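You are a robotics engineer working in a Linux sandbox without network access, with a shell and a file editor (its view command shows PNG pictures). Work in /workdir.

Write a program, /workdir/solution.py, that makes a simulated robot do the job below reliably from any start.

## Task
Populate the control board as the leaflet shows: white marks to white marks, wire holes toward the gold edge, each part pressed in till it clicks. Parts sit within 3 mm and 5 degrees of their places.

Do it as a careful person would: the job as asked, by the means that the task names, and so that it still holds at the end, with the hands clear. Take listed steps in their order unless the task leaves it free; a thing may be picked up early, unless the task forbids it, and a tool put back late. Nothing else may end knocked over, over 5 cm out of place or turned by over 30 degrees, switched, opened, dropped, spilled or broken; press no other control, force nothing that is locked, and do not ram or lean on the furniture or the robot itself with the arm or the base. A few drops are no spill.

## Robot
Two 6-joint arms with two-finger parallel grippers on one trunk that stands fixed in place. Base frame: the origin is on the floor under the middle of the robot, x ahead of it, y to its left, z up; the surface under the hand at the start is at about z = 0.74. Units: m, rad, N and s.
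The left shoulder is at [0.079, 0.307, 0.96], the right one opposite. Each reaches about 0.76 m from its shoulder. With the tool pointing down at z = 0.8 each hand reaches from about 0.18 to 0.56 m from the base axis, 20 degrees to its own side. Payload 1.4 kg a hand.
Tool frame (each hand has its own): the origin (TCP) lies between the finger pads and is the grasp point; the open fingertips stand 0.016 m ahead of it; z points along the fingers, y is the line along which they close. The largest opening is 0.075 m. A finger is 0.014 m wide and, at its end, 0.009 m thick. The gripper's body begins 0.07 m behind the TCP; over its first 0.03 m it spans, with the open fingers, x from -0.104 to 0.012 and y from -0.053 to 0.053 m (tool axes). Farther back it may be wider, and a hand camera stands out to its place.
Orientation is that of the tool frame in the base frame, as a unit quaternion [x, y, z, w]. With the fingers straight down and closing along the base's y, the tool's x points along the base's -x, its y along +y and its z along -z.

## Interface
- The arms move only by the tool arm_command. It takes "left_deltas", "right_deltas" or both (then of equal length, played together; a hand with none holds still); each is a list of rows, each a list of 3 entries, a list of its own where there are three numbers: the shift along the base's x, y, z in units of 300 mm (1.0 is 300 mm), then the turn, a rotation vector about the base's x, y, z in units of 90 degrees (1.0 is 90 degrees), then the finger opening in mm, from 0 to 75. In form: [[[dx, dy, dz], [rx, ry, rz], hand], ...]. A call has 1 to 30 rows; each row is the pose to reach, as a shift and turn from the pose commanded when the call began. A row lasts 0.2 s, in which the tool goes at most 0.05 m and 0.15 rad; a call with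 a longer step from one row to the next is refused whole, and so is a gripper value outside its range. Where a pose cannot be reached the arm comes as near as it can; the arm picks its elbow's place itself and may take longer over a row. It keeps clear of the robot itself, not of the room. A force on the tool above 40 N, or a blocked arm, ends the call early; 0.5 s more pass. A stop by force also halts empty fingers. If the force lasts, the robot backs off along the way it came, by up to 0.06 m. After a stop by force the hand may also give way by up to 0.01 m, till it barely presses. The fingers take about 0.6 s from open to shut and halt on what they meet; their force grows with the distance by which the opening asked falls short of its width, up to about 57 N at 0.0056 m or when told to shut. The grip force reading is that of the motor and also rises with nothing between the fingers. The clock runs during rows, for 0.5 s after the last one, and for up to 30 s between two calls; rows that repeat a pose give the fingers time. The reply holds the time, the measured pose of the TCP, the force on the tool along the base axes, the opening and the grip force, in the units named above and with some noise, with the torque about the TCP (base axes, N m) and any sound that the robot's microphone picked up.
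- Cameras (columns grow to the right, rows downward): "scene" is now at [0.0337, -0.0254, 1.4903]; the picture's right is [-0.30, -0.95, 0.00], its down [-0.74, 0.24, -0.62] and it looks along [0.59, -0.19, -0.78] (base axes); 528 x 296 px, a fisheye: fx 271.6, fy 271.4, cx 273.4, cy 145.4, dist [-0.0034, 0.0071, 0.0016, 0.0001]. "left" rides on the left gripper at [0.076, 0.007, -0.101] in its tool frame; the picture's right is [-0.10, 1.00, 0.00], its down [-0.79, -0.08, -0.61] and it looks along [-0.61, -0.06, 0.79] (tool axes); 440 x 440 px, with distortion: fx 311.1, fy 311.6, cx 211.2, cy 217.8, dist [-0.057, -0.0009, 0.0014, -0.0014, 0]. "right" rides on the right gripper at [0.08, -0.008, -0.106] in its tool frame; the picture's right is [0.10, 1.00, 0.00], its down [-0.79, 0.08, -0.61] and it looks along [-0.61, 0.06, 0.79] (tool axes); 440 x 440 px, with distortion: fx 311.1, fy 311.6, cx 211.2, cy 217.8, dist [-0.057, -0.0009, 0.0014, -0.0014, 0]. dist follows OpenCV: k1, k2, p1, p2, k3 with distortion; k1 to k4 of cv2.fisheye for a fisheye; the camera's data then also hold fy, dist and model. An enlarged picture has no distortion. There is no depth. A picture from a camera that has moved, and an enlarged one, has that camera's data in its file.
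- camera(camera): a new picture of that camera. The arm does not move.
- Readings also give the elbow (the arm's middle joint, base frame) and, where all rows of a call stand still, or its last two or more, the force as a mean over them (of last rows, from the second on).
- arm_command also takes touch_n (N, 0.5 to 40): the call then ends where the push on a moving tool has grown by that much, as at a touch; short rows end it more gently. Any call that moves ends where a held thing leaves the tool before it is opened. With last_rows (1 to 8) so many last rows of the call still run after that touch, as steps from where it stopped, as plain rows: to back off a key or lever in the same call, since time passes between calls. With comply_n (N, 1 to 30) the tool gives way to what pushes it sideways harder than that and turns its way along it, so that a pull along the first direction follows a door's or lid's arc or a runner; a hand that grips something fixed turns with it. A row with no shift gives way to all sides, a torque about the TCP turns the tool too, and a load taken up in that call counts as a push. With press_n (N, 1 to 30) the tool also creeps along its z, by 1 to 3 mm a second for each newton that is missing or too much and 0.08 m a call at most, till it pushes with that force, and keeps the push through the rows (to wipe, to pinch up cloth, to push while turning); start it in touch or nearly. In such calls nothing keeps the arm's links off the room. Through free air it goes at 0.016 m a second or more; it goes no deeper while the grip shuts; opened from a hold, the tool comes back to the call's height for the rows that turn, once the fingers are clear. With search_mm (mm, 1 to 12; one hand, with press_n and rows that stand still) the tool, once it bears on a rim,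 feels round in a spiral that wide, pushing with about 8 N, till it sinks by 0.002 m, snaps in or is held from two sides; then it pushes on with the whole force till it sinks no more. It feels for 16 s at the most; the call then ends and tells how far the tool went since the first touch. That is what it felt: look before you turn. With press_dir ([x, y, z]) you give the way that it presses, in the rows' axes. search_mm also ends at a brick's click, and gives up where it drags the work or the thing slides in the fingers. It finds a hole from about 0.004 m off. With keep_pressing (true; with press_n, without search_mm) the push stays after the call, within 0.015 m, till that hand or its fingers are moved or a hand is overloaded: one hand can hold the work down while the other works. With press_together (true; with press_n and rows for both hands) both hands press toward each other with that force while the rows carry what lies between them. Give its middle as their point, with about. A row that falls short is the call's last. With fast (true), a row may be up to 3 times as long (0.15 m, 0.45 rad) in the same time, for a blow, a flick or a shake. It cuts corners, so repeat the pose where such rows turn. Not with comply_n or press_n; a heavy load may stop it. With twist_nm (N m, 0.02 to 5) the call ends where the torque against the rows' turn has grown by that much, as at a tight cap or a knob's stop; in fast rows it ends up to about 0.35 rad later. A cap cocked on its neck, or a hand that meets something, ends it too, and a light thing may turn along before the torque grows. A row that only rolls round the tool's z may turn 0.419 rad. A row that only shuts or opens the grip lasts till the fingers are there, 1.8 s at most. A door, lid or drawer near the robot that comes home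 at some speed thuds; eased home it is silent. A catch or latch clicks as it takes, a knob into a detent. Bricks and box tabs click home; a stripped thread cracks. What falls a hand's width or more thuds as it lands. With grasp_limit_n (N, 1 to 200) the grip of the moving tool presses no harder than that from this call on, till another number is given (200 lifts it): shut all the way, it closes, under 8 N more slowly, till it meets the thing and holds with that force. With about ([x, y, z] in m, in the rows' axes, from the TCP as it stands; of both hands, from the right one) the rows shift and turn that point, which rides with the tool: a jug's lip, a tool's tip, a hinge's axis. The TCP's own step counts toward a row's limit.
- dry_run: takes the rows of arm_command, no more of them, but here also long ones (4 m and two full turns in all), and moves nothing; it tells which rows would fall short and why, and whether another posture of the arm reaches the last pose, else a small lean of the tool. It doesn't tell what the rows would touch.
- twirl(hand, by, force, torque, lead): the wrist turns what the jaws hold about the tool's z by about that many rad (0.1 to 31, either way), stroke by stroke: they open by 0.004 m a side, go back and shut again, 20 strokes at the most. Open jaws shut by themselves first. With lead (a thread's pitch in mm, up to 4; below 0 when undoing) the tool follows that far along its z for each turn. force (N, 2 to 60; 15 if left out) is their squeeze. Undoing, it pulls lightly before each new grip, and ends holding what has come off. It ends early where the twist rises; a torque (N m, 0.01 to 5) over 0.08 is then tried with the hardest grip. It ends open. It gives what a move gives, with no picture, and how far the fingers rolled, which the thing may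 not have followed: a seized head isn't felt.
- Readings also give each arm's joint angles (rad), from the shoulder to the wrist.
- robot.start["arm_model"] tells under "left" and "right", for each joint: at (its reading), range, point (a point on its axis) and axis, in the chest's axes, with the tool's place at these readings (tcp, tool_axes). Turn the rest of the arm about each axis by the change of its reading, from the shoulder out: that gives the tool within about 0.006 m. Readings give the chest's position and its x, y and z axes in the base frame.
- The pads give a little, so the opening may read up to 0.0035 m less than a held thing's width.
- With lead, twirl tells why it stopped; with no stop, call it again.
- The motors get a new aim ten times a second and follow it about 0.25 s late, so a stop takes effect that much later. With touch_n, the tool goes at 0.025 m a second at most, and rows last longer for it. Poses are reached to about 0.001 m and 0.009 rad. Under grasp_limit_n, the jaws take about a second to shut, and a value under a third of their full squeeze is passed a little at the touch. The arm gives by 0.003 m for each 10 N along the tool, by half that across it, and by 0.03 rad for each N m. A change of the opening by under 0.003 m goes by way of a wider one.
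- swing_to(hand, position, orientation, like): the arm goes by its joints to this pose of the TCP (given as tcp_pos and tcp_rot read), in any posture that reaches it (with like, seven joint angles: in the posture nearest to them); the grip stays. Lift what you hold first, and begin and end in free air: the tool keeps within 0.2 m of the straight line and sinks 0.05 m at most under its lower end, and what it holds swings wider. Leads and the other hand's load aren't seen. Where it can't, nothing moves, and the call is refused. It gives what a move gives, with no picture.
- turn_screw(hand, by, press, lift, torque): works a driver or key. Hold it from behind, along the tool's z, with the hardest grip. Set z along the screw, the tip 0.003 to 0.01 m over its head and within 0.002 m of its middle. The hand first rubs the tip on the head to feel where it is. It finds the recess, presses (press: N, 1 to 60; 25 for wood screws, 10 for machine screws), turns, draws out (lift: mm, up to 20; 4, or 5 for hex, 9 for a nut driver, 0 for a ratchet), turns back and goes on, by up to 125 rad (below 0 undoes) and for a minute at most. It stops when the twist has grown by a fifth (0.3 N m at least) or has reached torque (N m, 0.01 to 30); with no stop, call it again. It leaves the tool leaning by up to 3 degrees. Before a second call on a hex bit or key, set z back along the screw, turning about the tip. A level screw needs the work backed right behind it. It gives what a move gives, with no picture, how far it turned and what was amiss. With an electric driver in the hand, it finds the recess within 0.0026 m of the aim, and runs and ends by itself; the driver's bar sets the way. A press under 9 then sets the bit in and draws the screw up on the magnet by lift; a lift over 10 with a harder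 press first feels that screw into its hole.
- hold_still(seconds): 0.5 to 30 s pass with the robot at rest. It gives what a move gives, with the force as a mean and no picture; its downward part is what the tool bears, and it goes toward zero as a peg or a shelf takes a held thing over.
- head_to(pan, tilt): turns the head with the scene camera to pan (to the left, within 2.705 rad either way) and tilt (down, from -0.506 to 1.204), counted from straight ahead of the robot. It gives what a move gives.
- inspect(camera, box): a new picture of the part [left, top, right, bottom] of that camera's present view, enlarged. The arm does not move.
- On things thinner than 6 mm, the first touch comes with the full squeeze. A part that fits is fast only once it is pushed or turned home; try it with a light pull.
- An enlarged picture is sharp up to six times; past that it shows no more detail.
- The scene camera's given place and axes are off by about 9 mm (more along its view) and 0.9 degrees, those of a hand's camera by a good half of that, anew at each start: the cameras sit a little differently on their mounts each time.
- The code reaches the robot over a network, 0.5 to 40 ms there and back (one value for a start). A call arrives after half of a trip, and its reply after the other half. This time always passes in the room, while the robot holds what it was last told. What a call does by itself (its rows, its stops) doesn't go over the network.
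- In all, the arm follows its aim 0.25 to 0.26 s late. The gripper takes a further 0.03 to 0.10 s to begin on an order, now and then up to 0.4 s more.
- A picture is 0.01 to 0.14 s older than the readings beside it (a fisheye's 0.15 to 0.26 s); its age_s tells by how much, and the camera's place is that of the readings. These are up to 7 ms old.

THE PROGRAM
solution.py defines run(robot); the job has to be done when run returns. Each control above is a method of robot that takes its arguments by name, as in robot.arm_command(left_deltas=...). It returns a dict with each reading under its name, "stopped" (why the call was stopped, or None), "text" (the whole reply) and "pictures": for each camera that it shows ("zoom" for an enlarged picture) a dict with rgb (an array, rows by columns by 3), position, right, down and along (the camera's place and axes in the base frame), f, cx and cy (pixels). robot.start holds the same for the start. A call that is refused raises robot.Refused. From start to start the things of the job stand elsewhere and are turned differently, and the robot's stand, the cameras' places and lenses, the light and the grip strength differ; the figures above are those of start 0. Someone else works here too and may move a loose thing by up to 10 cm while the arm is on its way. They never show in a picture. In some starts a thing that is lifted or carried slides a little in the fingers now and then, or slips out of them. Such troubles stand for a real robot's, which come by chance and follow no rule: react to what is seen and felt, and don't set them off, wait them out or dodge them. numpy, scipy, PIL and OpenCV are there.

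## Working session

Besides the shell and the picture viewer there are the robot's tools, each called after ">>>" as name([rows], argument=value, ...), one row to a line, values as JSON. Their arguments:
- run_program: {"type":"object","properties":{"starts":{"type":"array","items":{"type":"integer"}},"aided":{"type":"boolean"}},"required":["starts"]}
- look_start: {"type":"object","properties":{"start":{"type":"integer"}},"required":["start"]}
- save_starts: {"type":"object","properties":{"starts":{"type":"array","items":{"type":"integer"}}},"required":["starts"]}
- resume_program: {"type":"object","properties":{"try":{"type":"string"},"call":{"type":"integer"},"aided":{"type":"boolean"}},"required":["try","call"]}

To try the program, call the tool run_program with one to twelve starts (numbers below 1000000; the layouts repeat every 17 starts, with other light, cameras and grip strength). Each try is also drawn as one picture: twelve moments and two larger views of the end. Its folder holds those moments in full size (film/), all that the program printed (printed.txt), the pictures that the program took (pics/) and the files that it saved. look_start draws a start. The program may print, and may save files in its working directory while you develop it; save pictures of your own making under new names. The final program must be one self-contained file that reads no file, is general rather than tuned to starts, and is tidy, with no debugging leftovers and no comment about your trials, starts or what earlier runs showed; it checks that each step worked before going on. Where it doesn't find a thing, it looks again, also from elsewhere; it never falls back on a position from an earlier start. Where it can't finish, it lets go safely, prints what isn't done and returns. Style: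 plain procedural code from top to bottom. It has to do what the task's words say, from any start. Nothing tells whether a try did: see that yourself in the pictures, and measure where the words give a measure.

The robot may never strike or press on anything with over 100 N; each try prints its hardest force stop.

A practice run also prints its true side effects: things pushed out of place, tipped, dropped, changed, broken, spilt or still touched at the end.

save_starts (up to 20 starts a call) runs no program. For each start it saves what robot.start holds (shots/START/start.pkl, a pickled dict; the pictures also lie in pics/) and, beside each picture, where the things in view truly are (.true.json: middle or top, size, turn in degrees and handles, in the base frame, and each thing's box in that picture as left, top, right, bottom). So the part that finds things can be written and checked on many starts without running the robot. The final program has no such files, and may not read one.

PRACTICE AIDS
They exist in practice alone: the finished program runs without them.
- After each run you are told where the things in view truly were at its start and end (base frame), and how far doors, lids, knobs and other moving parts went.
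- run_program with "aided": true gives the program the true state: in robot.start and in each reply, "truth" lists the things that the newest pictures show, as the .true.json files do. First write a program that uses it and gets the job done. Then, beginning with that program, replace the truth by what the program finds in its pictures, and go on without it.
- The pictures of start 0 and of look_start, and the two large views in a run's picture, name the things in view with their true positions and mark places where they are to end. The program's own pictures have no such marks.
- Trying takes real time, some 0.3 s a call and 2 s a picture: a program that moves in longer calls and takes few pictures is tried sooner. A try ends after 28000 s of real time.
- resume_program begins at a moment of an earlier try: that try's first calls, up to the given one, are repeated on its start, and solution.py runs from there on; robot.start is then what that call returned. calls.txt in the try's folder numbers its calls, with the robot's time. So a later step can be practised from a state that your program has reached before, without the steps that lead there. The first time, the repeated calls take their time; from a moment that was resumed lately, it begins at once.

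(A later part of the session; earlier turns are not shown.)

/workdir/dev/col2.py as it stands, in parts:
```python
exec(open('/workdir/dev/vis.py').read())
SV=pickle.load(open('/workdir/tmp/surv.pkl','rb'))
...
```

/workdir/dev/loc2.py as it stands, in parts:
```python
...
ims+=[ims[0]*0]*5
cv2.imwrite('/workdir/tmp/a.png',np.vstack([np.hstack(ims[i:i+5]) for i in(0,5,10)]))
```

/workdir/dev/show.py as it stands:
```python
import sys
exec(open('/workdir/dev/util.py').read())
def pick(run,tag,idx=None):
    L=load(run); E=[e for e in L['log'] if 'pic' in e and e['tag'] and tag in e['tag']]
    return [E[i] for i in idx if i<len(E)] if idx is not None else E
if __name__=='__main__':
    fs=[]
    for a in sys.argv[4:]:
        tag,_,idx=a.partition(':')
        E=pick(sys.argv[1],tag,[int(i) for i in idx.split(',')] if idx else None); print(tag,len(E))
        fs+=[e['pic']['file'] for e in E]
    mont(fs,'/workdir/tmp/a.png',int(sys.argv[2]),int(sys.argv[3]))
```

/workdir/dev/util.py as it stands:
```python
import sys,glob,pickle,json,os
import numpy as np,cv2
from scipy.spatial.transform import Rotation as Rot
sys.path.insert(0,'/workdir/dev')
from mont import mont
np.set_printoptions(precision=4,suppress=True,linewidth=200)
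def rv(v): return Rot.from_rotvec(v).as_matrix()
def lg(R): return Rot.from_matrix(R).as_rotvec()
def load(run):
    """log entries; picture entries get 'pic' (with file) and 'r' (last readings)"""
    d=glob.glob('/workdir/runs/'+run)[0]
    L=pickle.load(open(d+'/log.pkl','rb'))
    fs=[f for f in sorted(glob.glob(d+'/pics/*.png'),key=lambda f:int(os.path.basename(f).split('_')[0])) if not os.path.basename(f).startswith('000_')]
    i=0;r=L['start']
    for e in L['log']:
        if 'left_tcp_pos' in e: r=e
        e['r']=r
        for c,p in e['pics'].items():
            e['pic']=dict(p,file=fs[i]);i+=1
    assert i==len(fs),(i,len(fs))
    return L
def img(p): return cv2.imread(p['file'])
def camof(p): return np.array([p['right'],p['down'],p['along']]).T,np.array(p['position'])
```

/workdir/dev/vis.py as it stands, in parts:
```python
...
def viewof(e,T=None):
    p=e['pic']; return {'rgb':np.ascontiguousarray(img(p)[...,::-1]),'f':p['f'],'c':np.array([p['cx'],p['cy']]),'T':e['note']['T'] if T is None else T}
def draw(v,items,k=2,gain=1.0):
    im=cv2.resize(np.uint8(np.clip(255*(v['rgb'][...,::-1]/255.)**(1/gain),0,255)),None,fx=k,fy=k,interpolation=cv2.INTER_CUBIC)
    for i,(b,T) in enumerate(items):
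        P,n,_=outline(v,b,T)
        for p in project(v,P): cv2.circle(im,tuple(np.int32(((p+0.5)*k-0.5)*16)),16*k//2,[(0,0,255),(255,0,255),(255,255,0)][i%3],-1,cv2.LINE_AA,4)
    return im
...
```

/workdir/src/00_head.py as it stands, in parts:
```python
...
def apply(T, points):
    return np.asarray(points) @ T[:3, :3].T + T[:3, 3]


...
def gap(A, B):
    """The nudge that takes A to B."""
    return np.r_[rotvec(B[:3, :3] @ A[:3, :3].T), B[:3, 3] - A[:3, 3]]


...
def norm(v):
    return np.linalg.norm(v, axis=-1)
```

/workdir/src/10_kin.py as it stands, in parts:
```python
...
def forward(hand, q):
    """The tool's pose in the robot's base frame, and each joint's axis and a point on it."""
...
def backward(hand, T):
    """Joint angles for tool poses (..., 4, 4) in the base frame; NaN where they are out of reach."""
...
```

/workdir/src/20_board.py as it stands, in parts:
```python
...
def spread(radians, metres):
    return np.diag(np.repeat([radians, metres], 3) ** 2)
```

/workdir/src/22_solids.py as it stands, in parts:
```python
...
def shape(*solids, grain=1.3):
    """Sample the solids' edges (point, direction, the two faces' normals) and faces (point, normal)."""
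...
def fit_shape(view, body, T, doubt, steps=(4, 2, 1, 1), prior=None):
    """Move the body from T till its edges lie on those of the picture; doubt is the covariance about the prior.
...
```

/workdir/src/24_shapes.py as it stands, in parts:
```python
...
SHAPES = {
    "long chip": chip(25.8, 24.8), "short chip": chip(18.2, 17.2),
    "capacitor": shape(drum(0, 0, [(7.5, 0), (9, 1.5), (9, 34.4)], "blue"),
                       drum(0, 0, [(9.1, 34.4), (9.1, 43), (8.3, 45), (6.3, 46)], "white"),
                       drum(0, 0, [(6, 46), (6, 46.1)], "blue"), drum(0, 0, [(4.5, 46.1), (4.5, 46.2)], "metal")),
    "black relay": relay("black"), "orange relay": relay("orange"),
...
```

>>> run_program(starts=[6])

```text
start 6: the program ran to its end; ended at 23 s after 403 calls; force stops 0; side effects: none; picture: runs/013_start6/film.png
truly, at the start (base frame, m): long chip middle [0.429, 0.459, 0.745], turned -145.0 degrees; short chip middle [0.261, 0.429, 0.745], turned -34.0 degrees; round blue capacitor middle [0.38, -0.11, 0.767], turned -144.0 degrees; round blue capacitor middle [0.38, -0.16, 0.767], turned -144.0 degrees; round blue capacitor middle [0.38, -0.21, 0.767], turned -144.0 degrees; black plug-in relay middle [0.244, 0.322, 0.755], turned -75.0 degrees; orange plug-in relay middle [0.537, 0.508, 0.755], turned 77.0 degrees; black plug-in relay middle [0.545, 0.228, 0.755], turned 7.0 degrees; red plug-in fuse middle [0.223, -0.067, 0.743], turned -164.0 degrees; yellow plug-in fuse middle [0.205, 0.006, 0.743], turned 100.0 degrees; purple plug-in fuse middle [0.247, -0.202, 0.743], turned -61.0 degrees; green terminal plug middle [0.536, -0.001, 0.751], turned -86.0 degrees; grey terminal plug middle [0.218, -0.245, 0.751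], turned -81.0 degrees; white spacer middle [0.392, -0.065, 0.754], turned -77.0 degrees; white spacer middle [0.421, -0.25, 0.754], turned 81.0 degrees; display module middle [0.478, 0.359, 0.745], turned -102.0 degrees
truly, at the end (base frame, m): long chip middle [0.429, 0.459, 0.745], turned -145.0 degrees; short chip middle [0.261, 0.429, 0.745], turned -34.0 degrees; round blue capacitor middle [0.38, -0.11, 0.767], turned -144.0 degrees; round blue capacitor middle [0.38, -0.16, 0.767], turned -144.0 degrees; round blue capacitor middle [0.38, -0.21, 0.767], turned -144.0 degrees; black plug-in relay middle [0.244, 0.322, 0.755], turned -75.0 degrees; orange plug-in relay middle [0.537, 0.508, 0.755], turned 77.0 degrees; orange plug-in relay middle [0.639, 0.35, 0.755], turned -122.0 degrees; black plug-in relay middle [0.545, 0.228, 0.755], turned 7.0 degrees; red plug-in fuse middle [0.223, -0.067, 0.743], turned -164.0 degrees; yellow plug-in fuse middle [0.205, 0.006, 0.743], turned 100.0 degrees; purple plug-in fuse middle [0.247, -0.202, 0.743], turned -61.0 degrees; green terminal plug middle [0.536, -0.001, 0.751], turned -86.0 degrees; grey terminal plug middle [0.218, -0.245, 0.751], turned -81.0 degrees; white spacer middle [0.392, -0.065, 0.754], turned -77.0 degrees; white spacer middle [0.421, -0.25, 0.754], turned 81.0 degrees
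{'stopped': None, 'text': "right hand would fall short: row 15, 16, 17, 18, 19, 20, 21, 22, 23, 24, 25, 26, 27, 28, 29 (row 15: the arm would meet the robot's body; short by 0.012 m and 0.0 rad; no clear posture reaches the last pose from here)", 'right hand would fall short': "row 15, 16, 17, 18, 19, 20, 21, 22, 23, 24, 25, 26, 27, 28, 29 (row 15: the arm would meet the robot's body; short by 0.012 m and 0.0 rad; no clear posture reaches the last pose from here)", 'pictures': {}}
{'stopped': None, 'text': "right hand would fall short: row 14, 15, 16, 17, 18, 19, 20, 21, 22, 23, 24, 25, 26, 27, 28, 29 (row 14: the arm would meet the robot's body; short by 0.013 m and 0.0 rad; no clear posture reaches the last pose from here)", 'right hand would fall short': "row 14, 15, 16, 17, 18, 19, 20, 21, 22, 23, 24, 25, 26, 27, 28, 29 (row 14: the arm would meet the robot's body; short by 0.013 m and 0.0 rad; no clear posture reaches the last pose from here)", 'pictures': {}}
```

```bash
cd /workdir && cat > dev/trunk.py <<'EOF'
exec(open('/workdir/dev/vis.py').read())
import re,collections
D=pickle.load(open('/workdir/runs/013_start6/dry.pkl','rb'))
print(collections.Counter(re.sub(r'[\d.]+','N',(re.findall(r'\(row.*',t)+[t])[0]) for _,t in D))
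PTS={'tcp':(0,0,0),'cam':(84,0,-118),'root':(-95,0,-60),'motor':(-44,0,-140),'wrist':(-44,0,-166)}
free=[];hit=[]
for Ts,t in D:
    m=re.search(r'\(row (\d+): (.*?);',t)
    if m and 'body' in m.group(2):
        k=int(m.group(1))-4
        if k>=1: hit.append(Ts[k]); free+=list(Ts[:k])
    elif not m: free+=list(Ts)
print(len(hit),len(free))
free=np.array(free);hit=np.array(hit);pickle.dump((free,hit),open('/workdir/tmp/trunk.pkl','wb'))
def pts(T,n):
    if n in PTS: return apply(T,np.array(PTS[n])/1e3)
    P=forward('right',backward('right',T))[2]; return P[{'elbow':2,'j4':3,'j5':4}[n]]
ims=[]
for n in ['tcp','cam','root','wrist','j4','elbow']:
    im=np.full((420,600,3),255,np.uint8)
    f=lambda p:(int(200-p[1]*700),int(330-p[0]*700))
    for x in(0,0.1,0.2,0.3): cv2.line(im,f((x,0.3)),f((x,-0.6)),(200,200,200))
    for y in(0,-0.1,-0.2,-0.3,-0.4): cv2.line(im,f((-.1,y)),f((.5,y)),(200,200,200))
    for T in free: cv2.circle(im,f(pts(T,n)),1,(0,170,0),-1)
    for T in hit: cv2.circle(im,f(pts(T,n)),2,(0,0,255) if T[2,3]<0.78 else (255,0,0) if T[2,3]<0.83 else (255,0,255),-1)
    cv2.putText(im,n,(5,20),0,0.7,(0,0,0),2); ims.append(im)
cv2.imwrite('/workdir/tmp/a.png',np.vstack([np.hstack(ims[:3]),np.hstack(ims[3:])]))
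EOF
python3 dev/trunk.py
```

```text
Counter({"(row N: the arm would meet the robot's body; short by N m and N rad; no clear posture reaches the last pose from here)": 344, 'every row is in reach': 21, "(row N: the arm would meet the robot's body; short by N m and N rad; no clear posture reaches the last pose from here; it does with the tool turned by [N, N, -N] rad about the base axes)": 10, "(row N: the arm would meet the robot's body; short by N m and N rad; no clear posture reaches the last pose from here; it does with the tool turned by [N, N, N] rad about the base axes)": 9, "(row N: the arm would meet the robot's body; short by N m and N rad; no clear posture reaches the last pose from here; it does with the tool turned by [N, -N, N] rad about the base axes)": 6, "(row N: the arm would meet the robot's body; short by N m and N rad; no clear posture reaches the last pose from here; it does with the tool turned by [-N, N, N] rad about the base axes)": 4, "(row N: the arm would meet the robot's body; short by N m and N rad; no clear posture reaches the last pose from here; it does with the tool turned by [-N, N, -N] rad about the base axes)": 4, "(row N: the arm would meet the robot's body; short by N m and N rad; another posture of the arm reaches the last pose)": 1, "(row N: the arm would meet the robot's body; short by N m and N rad; no clear posture reaches the last pose from here; it does with the tool turned by [N, -N, -N] rad about the base axes)": 1})
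359 5585
```

View /workdir/tmp/a.png

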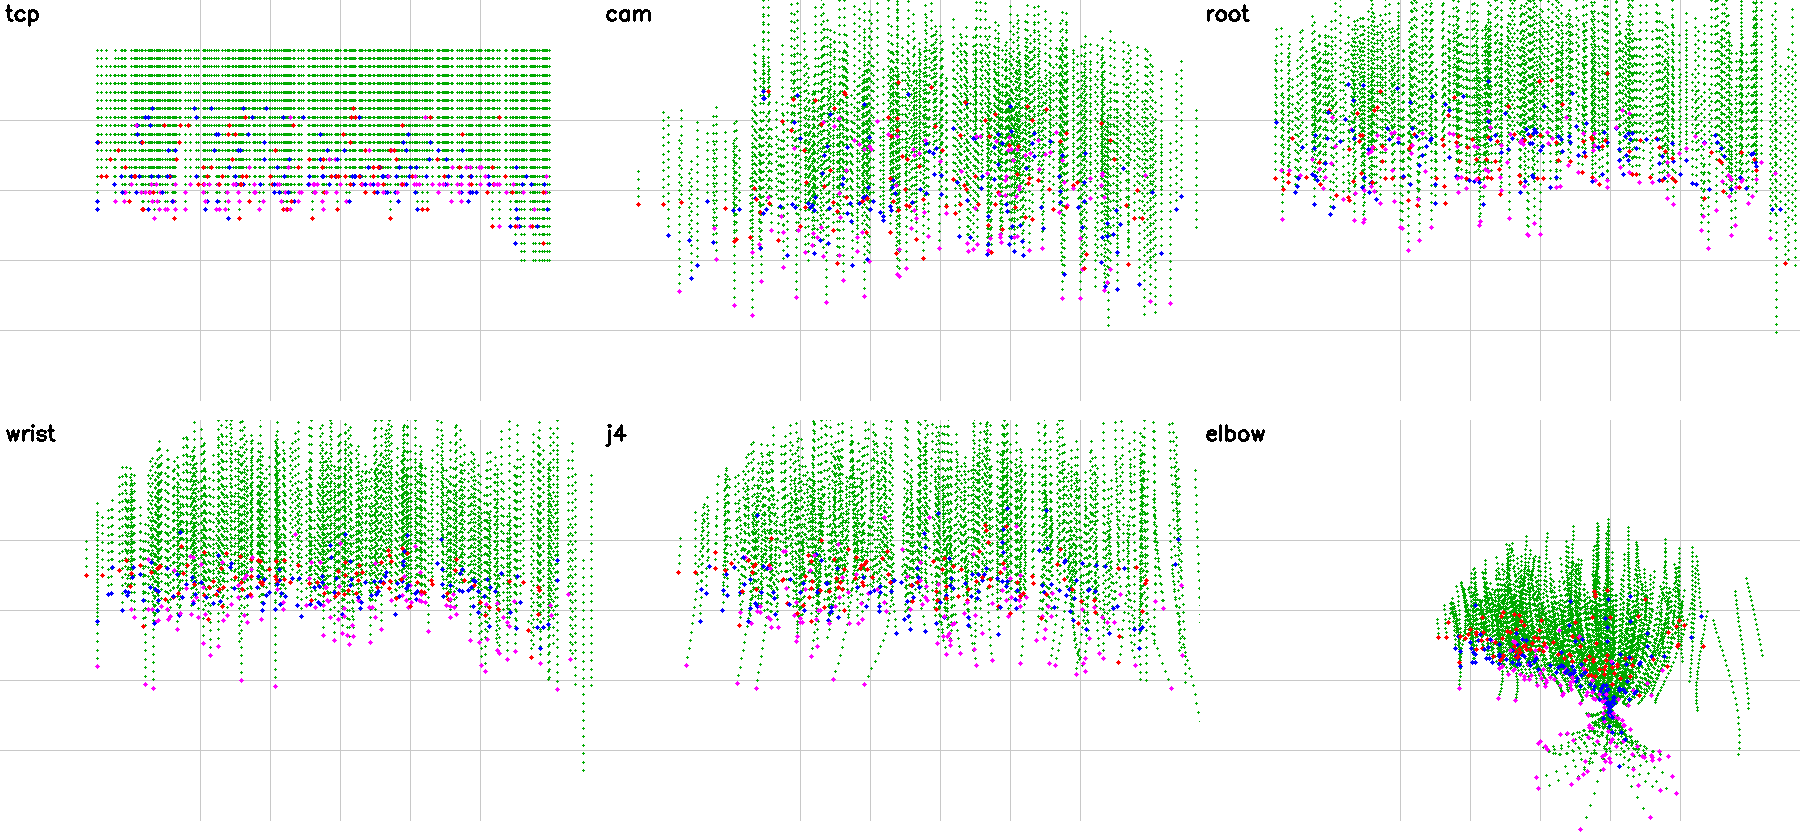

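```bash
cd /workdir && cat > dev/trunk2.py <<'EOF'
exec(open('/workdir/dev/vis.py').read())
from scipy.optimize import minimize
free,hit=pickle.load(open('/workdir/tmp/trunk.pkl','rb'))
last=hit.copy(); last[:,0,3]+=0.012
free=np.concatenate([free[::6],last])
def dist(T,p):
    box=p[:3]; B=p[3:].reshape(-1,4); B=np.vstack([B,B*[1,-1,1,1]])
    P=np.einsum('nij,kj->nki',T[:,:3,:3],B[:,:3])+T[:,None,:3,3]
    d=np.stack([P[...,0]-box[0],abs(P[...,1])-box[1],P[...,2]-box[2]],-1)
    return norm(np.maximum(d,0))+np.minimum(d.max(-1),0)-B[:,3]
def loss(p,s):
    a=dist(free,p).min(1); b=dist(hit,p).min(1)
    return np.logaddexp(0,-a/s).sum()+np.logaddexp(0,b/s).sum()+((p-p0)**2).sum()*300
for balls in ([[0,0,0,.025],[-.02,0.02,-.05,.03],[-.044,0,-.1,.06],[-.044,0,-.17,.05],[.08,0,-.11,.03],[-0.09,0.02,-0.07,0.03]],[[0,0,0,.025],[-.044,0,-.1,.07],[-.044,0,-.18,.05],[.08,0,-.11,.03]]):
    p0=np.r_[0.17,0.41,0.88,np.ravel(balls)];p=p0.copy()
    for s in(0.008,0.003,0.0015): p=minimize(loss,p,args=(s,),method='BFGS',options=dict(maxiter=120)).x
    a=dist(free,p).min(1); b=dist(hit,p); print(p[:3],'\n',p[3:].reshape(-1,4),'\nfree<0',(a<0).sum(),a.min(),'hit>0',(b.min(1)>0).sum(),np.sort(b.min(1))[-8:],np.bincount(b.argmin(1)%len(balls)))
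EOF
time python3 dev/trunk2.py
```

```text
[0.1467 0.4233 0.8598] 
 [[-0.0208  0.0217 -0.0124  0.0372]
 [-0.0007  0.0438 -0.0002  0.0232]
 [-0.0117  0.0418 -0.0474  0.0428]
 [-0.0335  0.0156 -0.1832  0.0457]
 [ 0.0986 -0.0138 -0.1247  0.0149]
 [-0.0784  0.0446 -0.065   0.0391]] 
free<0 39 -0.009374467382086183 hit>0 50 [0.0091 0.0091 0.0154 0.021  0.0222 0.0265 0.0369 0.0406] [ 18 113 114   2  44  68]
[0.1647 0.4335 0.8591] 
 [[-0.0094  0.0383 -0.011   0.0186]
 [-0.0442 -0.0107 -0.0751  0.0627]
 [-0.038  -0.0005 -0.1804  0.0366]
 [ 0.1026 -0.0109 -0.1124  0.0028]] 
free<0 69 -0.010905329571686904 hit>0 70 [0.0121 0.0136 0.0163 0.0193 0.0266 0.0296 0.0371 0.0377] [168 143   1  47]
real	2m46.620s
user	2m46.628s
sys	0m0.117s
```

```bash
cd /workdir && cat > dev/fing2.py <<'EOF'
exec(open('/workdir/dev/vis.py').read())
free,hit=pickle.load(open('/workdir/tmp/trunk.pkl','rb'))
qf,qh=backward('right',free),backward('right',hit)
print('elbow max free',np.sort(qf[:,2])[[-1,-10,-50,-200]],'hits',np.sort(qh[:,2])[-40::5])
def jaws(o):
    return shape(*[(h*1e3+[0,s*o/2,0],'black',0) for s,n in((1,'finger +'),(-1,'finger -')) for h in SHAPES[n]['hulls']])
ims=[]
for r in('010_start0','010_start10'):
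  for e in pick(r,'fingers')[1::2]:
    h=e['note']['hand']; o=e['r'][h+'_finger_gap']*1e3; M=e['arms'][h]['mount']
    v=viewof(e,M); b=jaws(max(o,0))
    T,C,sc=fit_shape(v,b,np.eye(4),spread(0.004,0.003),(6,4,2,1,1))
    print(r,h,'%.1f'%o,'%.2f'%sc,np.degrees(gap(np.eye(4),T)[:3]).round(2),(T[:3,3]*1e3).round(2),(np.sqrt(np.diag(C))[3:]*1e3).round(2))
    ims.append(draw(v,[(b,T)],1))
cv2.imwrite('/workdir/tmp/a.png',np.hstack([ims[1],ims[2],ims[9],ims[22]]))
EOF
python3 dev/fing2.py
```

```text
elbow max free [2.9152 2.8725 2.776  2.6616] hits [2.7505 2.7668 2.7785 2.7963 2.8061 2.8271 2.8715 2.9228]
010_start0 left 74.8 0.45 [ 0.07 -0.19  0.06] [ 1.07  0.27 -0.91] [0.17 0.1  0.43]
010_start0 left 50.0 0.43 [ 0.16 -0.09 -0.  ] [1.01 0.26 0.2 ] [0.23 0.09 0.49]
010_start0 left 30.1 0.46 [-0.06 -0.01 -0.04] [0.44 0.12 0.62] [0.15 0.04 0.33]
010_start0 left 15.9 0.54 [ 0.11 -0.09 -0.01] [ 1.79  0.23 -0.62] [0.27 0.04 0.55]
010_start0 left 6.2 0.60 [ 0.23 -0.02 -0.11] [ 1.45  0.27 -0.2 ] [0.56 0.04 1.01]
010_start0 left 0.0 0.49 [-0.   -0.08  0.15] [ 0.02 -0.19 -1.27] [1.09 0.08 1.72]
010_start0 right 75.1 0.49 [-0.   -0.19  0.1 ] [ 1.07 -0.11 -0.84] [0.14 0.09 0.34]
010_start0 right 50.1 0.52 [ 0.03 -0.2  -0.06] [ 1.64 -0.28 -1.3 ] [0.2  0.08 0.46]
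010_start0 right 30.1 0.54 [-0.53 -0.16 -0.26] [ 0.77 -0.24  0.06] [0.13 0.03 0.25]
010_start0 right 15.7 0.54 [ 0.09 -0.08 -0.13] [ 2.24 -0.2  -2.09] [0.22 0.04 0.45]
010_start0 right 5.9 0.51 [-0.19 -0.05 -0.09] [ 3.14 -0.32 -2.95] [0.46 0.05 0.81]
010_start0 right 0.0 0.42 [-0.29 -0.11  0.03] [-3.11  0.25  2.97] [0.77 0.08 1.23]
010_start10 left 74.8 0.46 [ 0.27 -0.17  0.03] [ 0.87  0.29 -0.74] [0.15 0.1  0.37]
010_start10 left 50.0 0.47 [ 0.26 -0.11  0.04] [ 1.    0.19 -0.24] [0.2  0.08 0.47]
010_start10 left 30.1 0.45 [ 0.17 -0.09  0.03] [0.61 0.1  0.7 ] [0.15 0.05 0.36]
010_start10 left 16.0 0.54 [ 0.29 -0.06 -0.02] [1.22 0.08 0.81] [0.25 0.04 0.47]
010_start10 left 6.0 0.48 [ 0.14 -0.02  0.05] [ 2.08  0.17 -0.55] [0.56 0.07 1.01]
010_start10 left 0.0 0.51 [-0.09  0.02  0.04] [-0.91  0.31  1.15] [0.63 0.1  0.94]
010_start10 right 74.8 0.48 [-0.03 -0.15  0.05] [ 1.29 -0.14 -1.6 ] [0.14 0.1  0.34]
010_start10 right 50.3 0.53 [ 0.17 -0.21 -0.06] [ 1.74 -0.42 -2.59] [0.18 0.08 0.42]
010_start10 right 30.2 0.45 [-0.07 -0.04 -0.08] [ 0.77 -0.01 -0.26] [0.13 0.05 0.24]
010_start10 right 16.1 0.52 [ 0.11 -0.07 -0.08] [ 0.97  0.02 -0.3 ] [0.23 0.03 0.46]
010_start10 right 6.0 0.50 [-0.09 -0.04 -0.08] [ 3.03 -0.27 -3.36] [0.47 0.06 0.84]
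010_start10 right 0.1 0.44 [-0.24 -0.1   0.02] [-3.02  0.36  2.24] [0.78 0.09 1.26]
```

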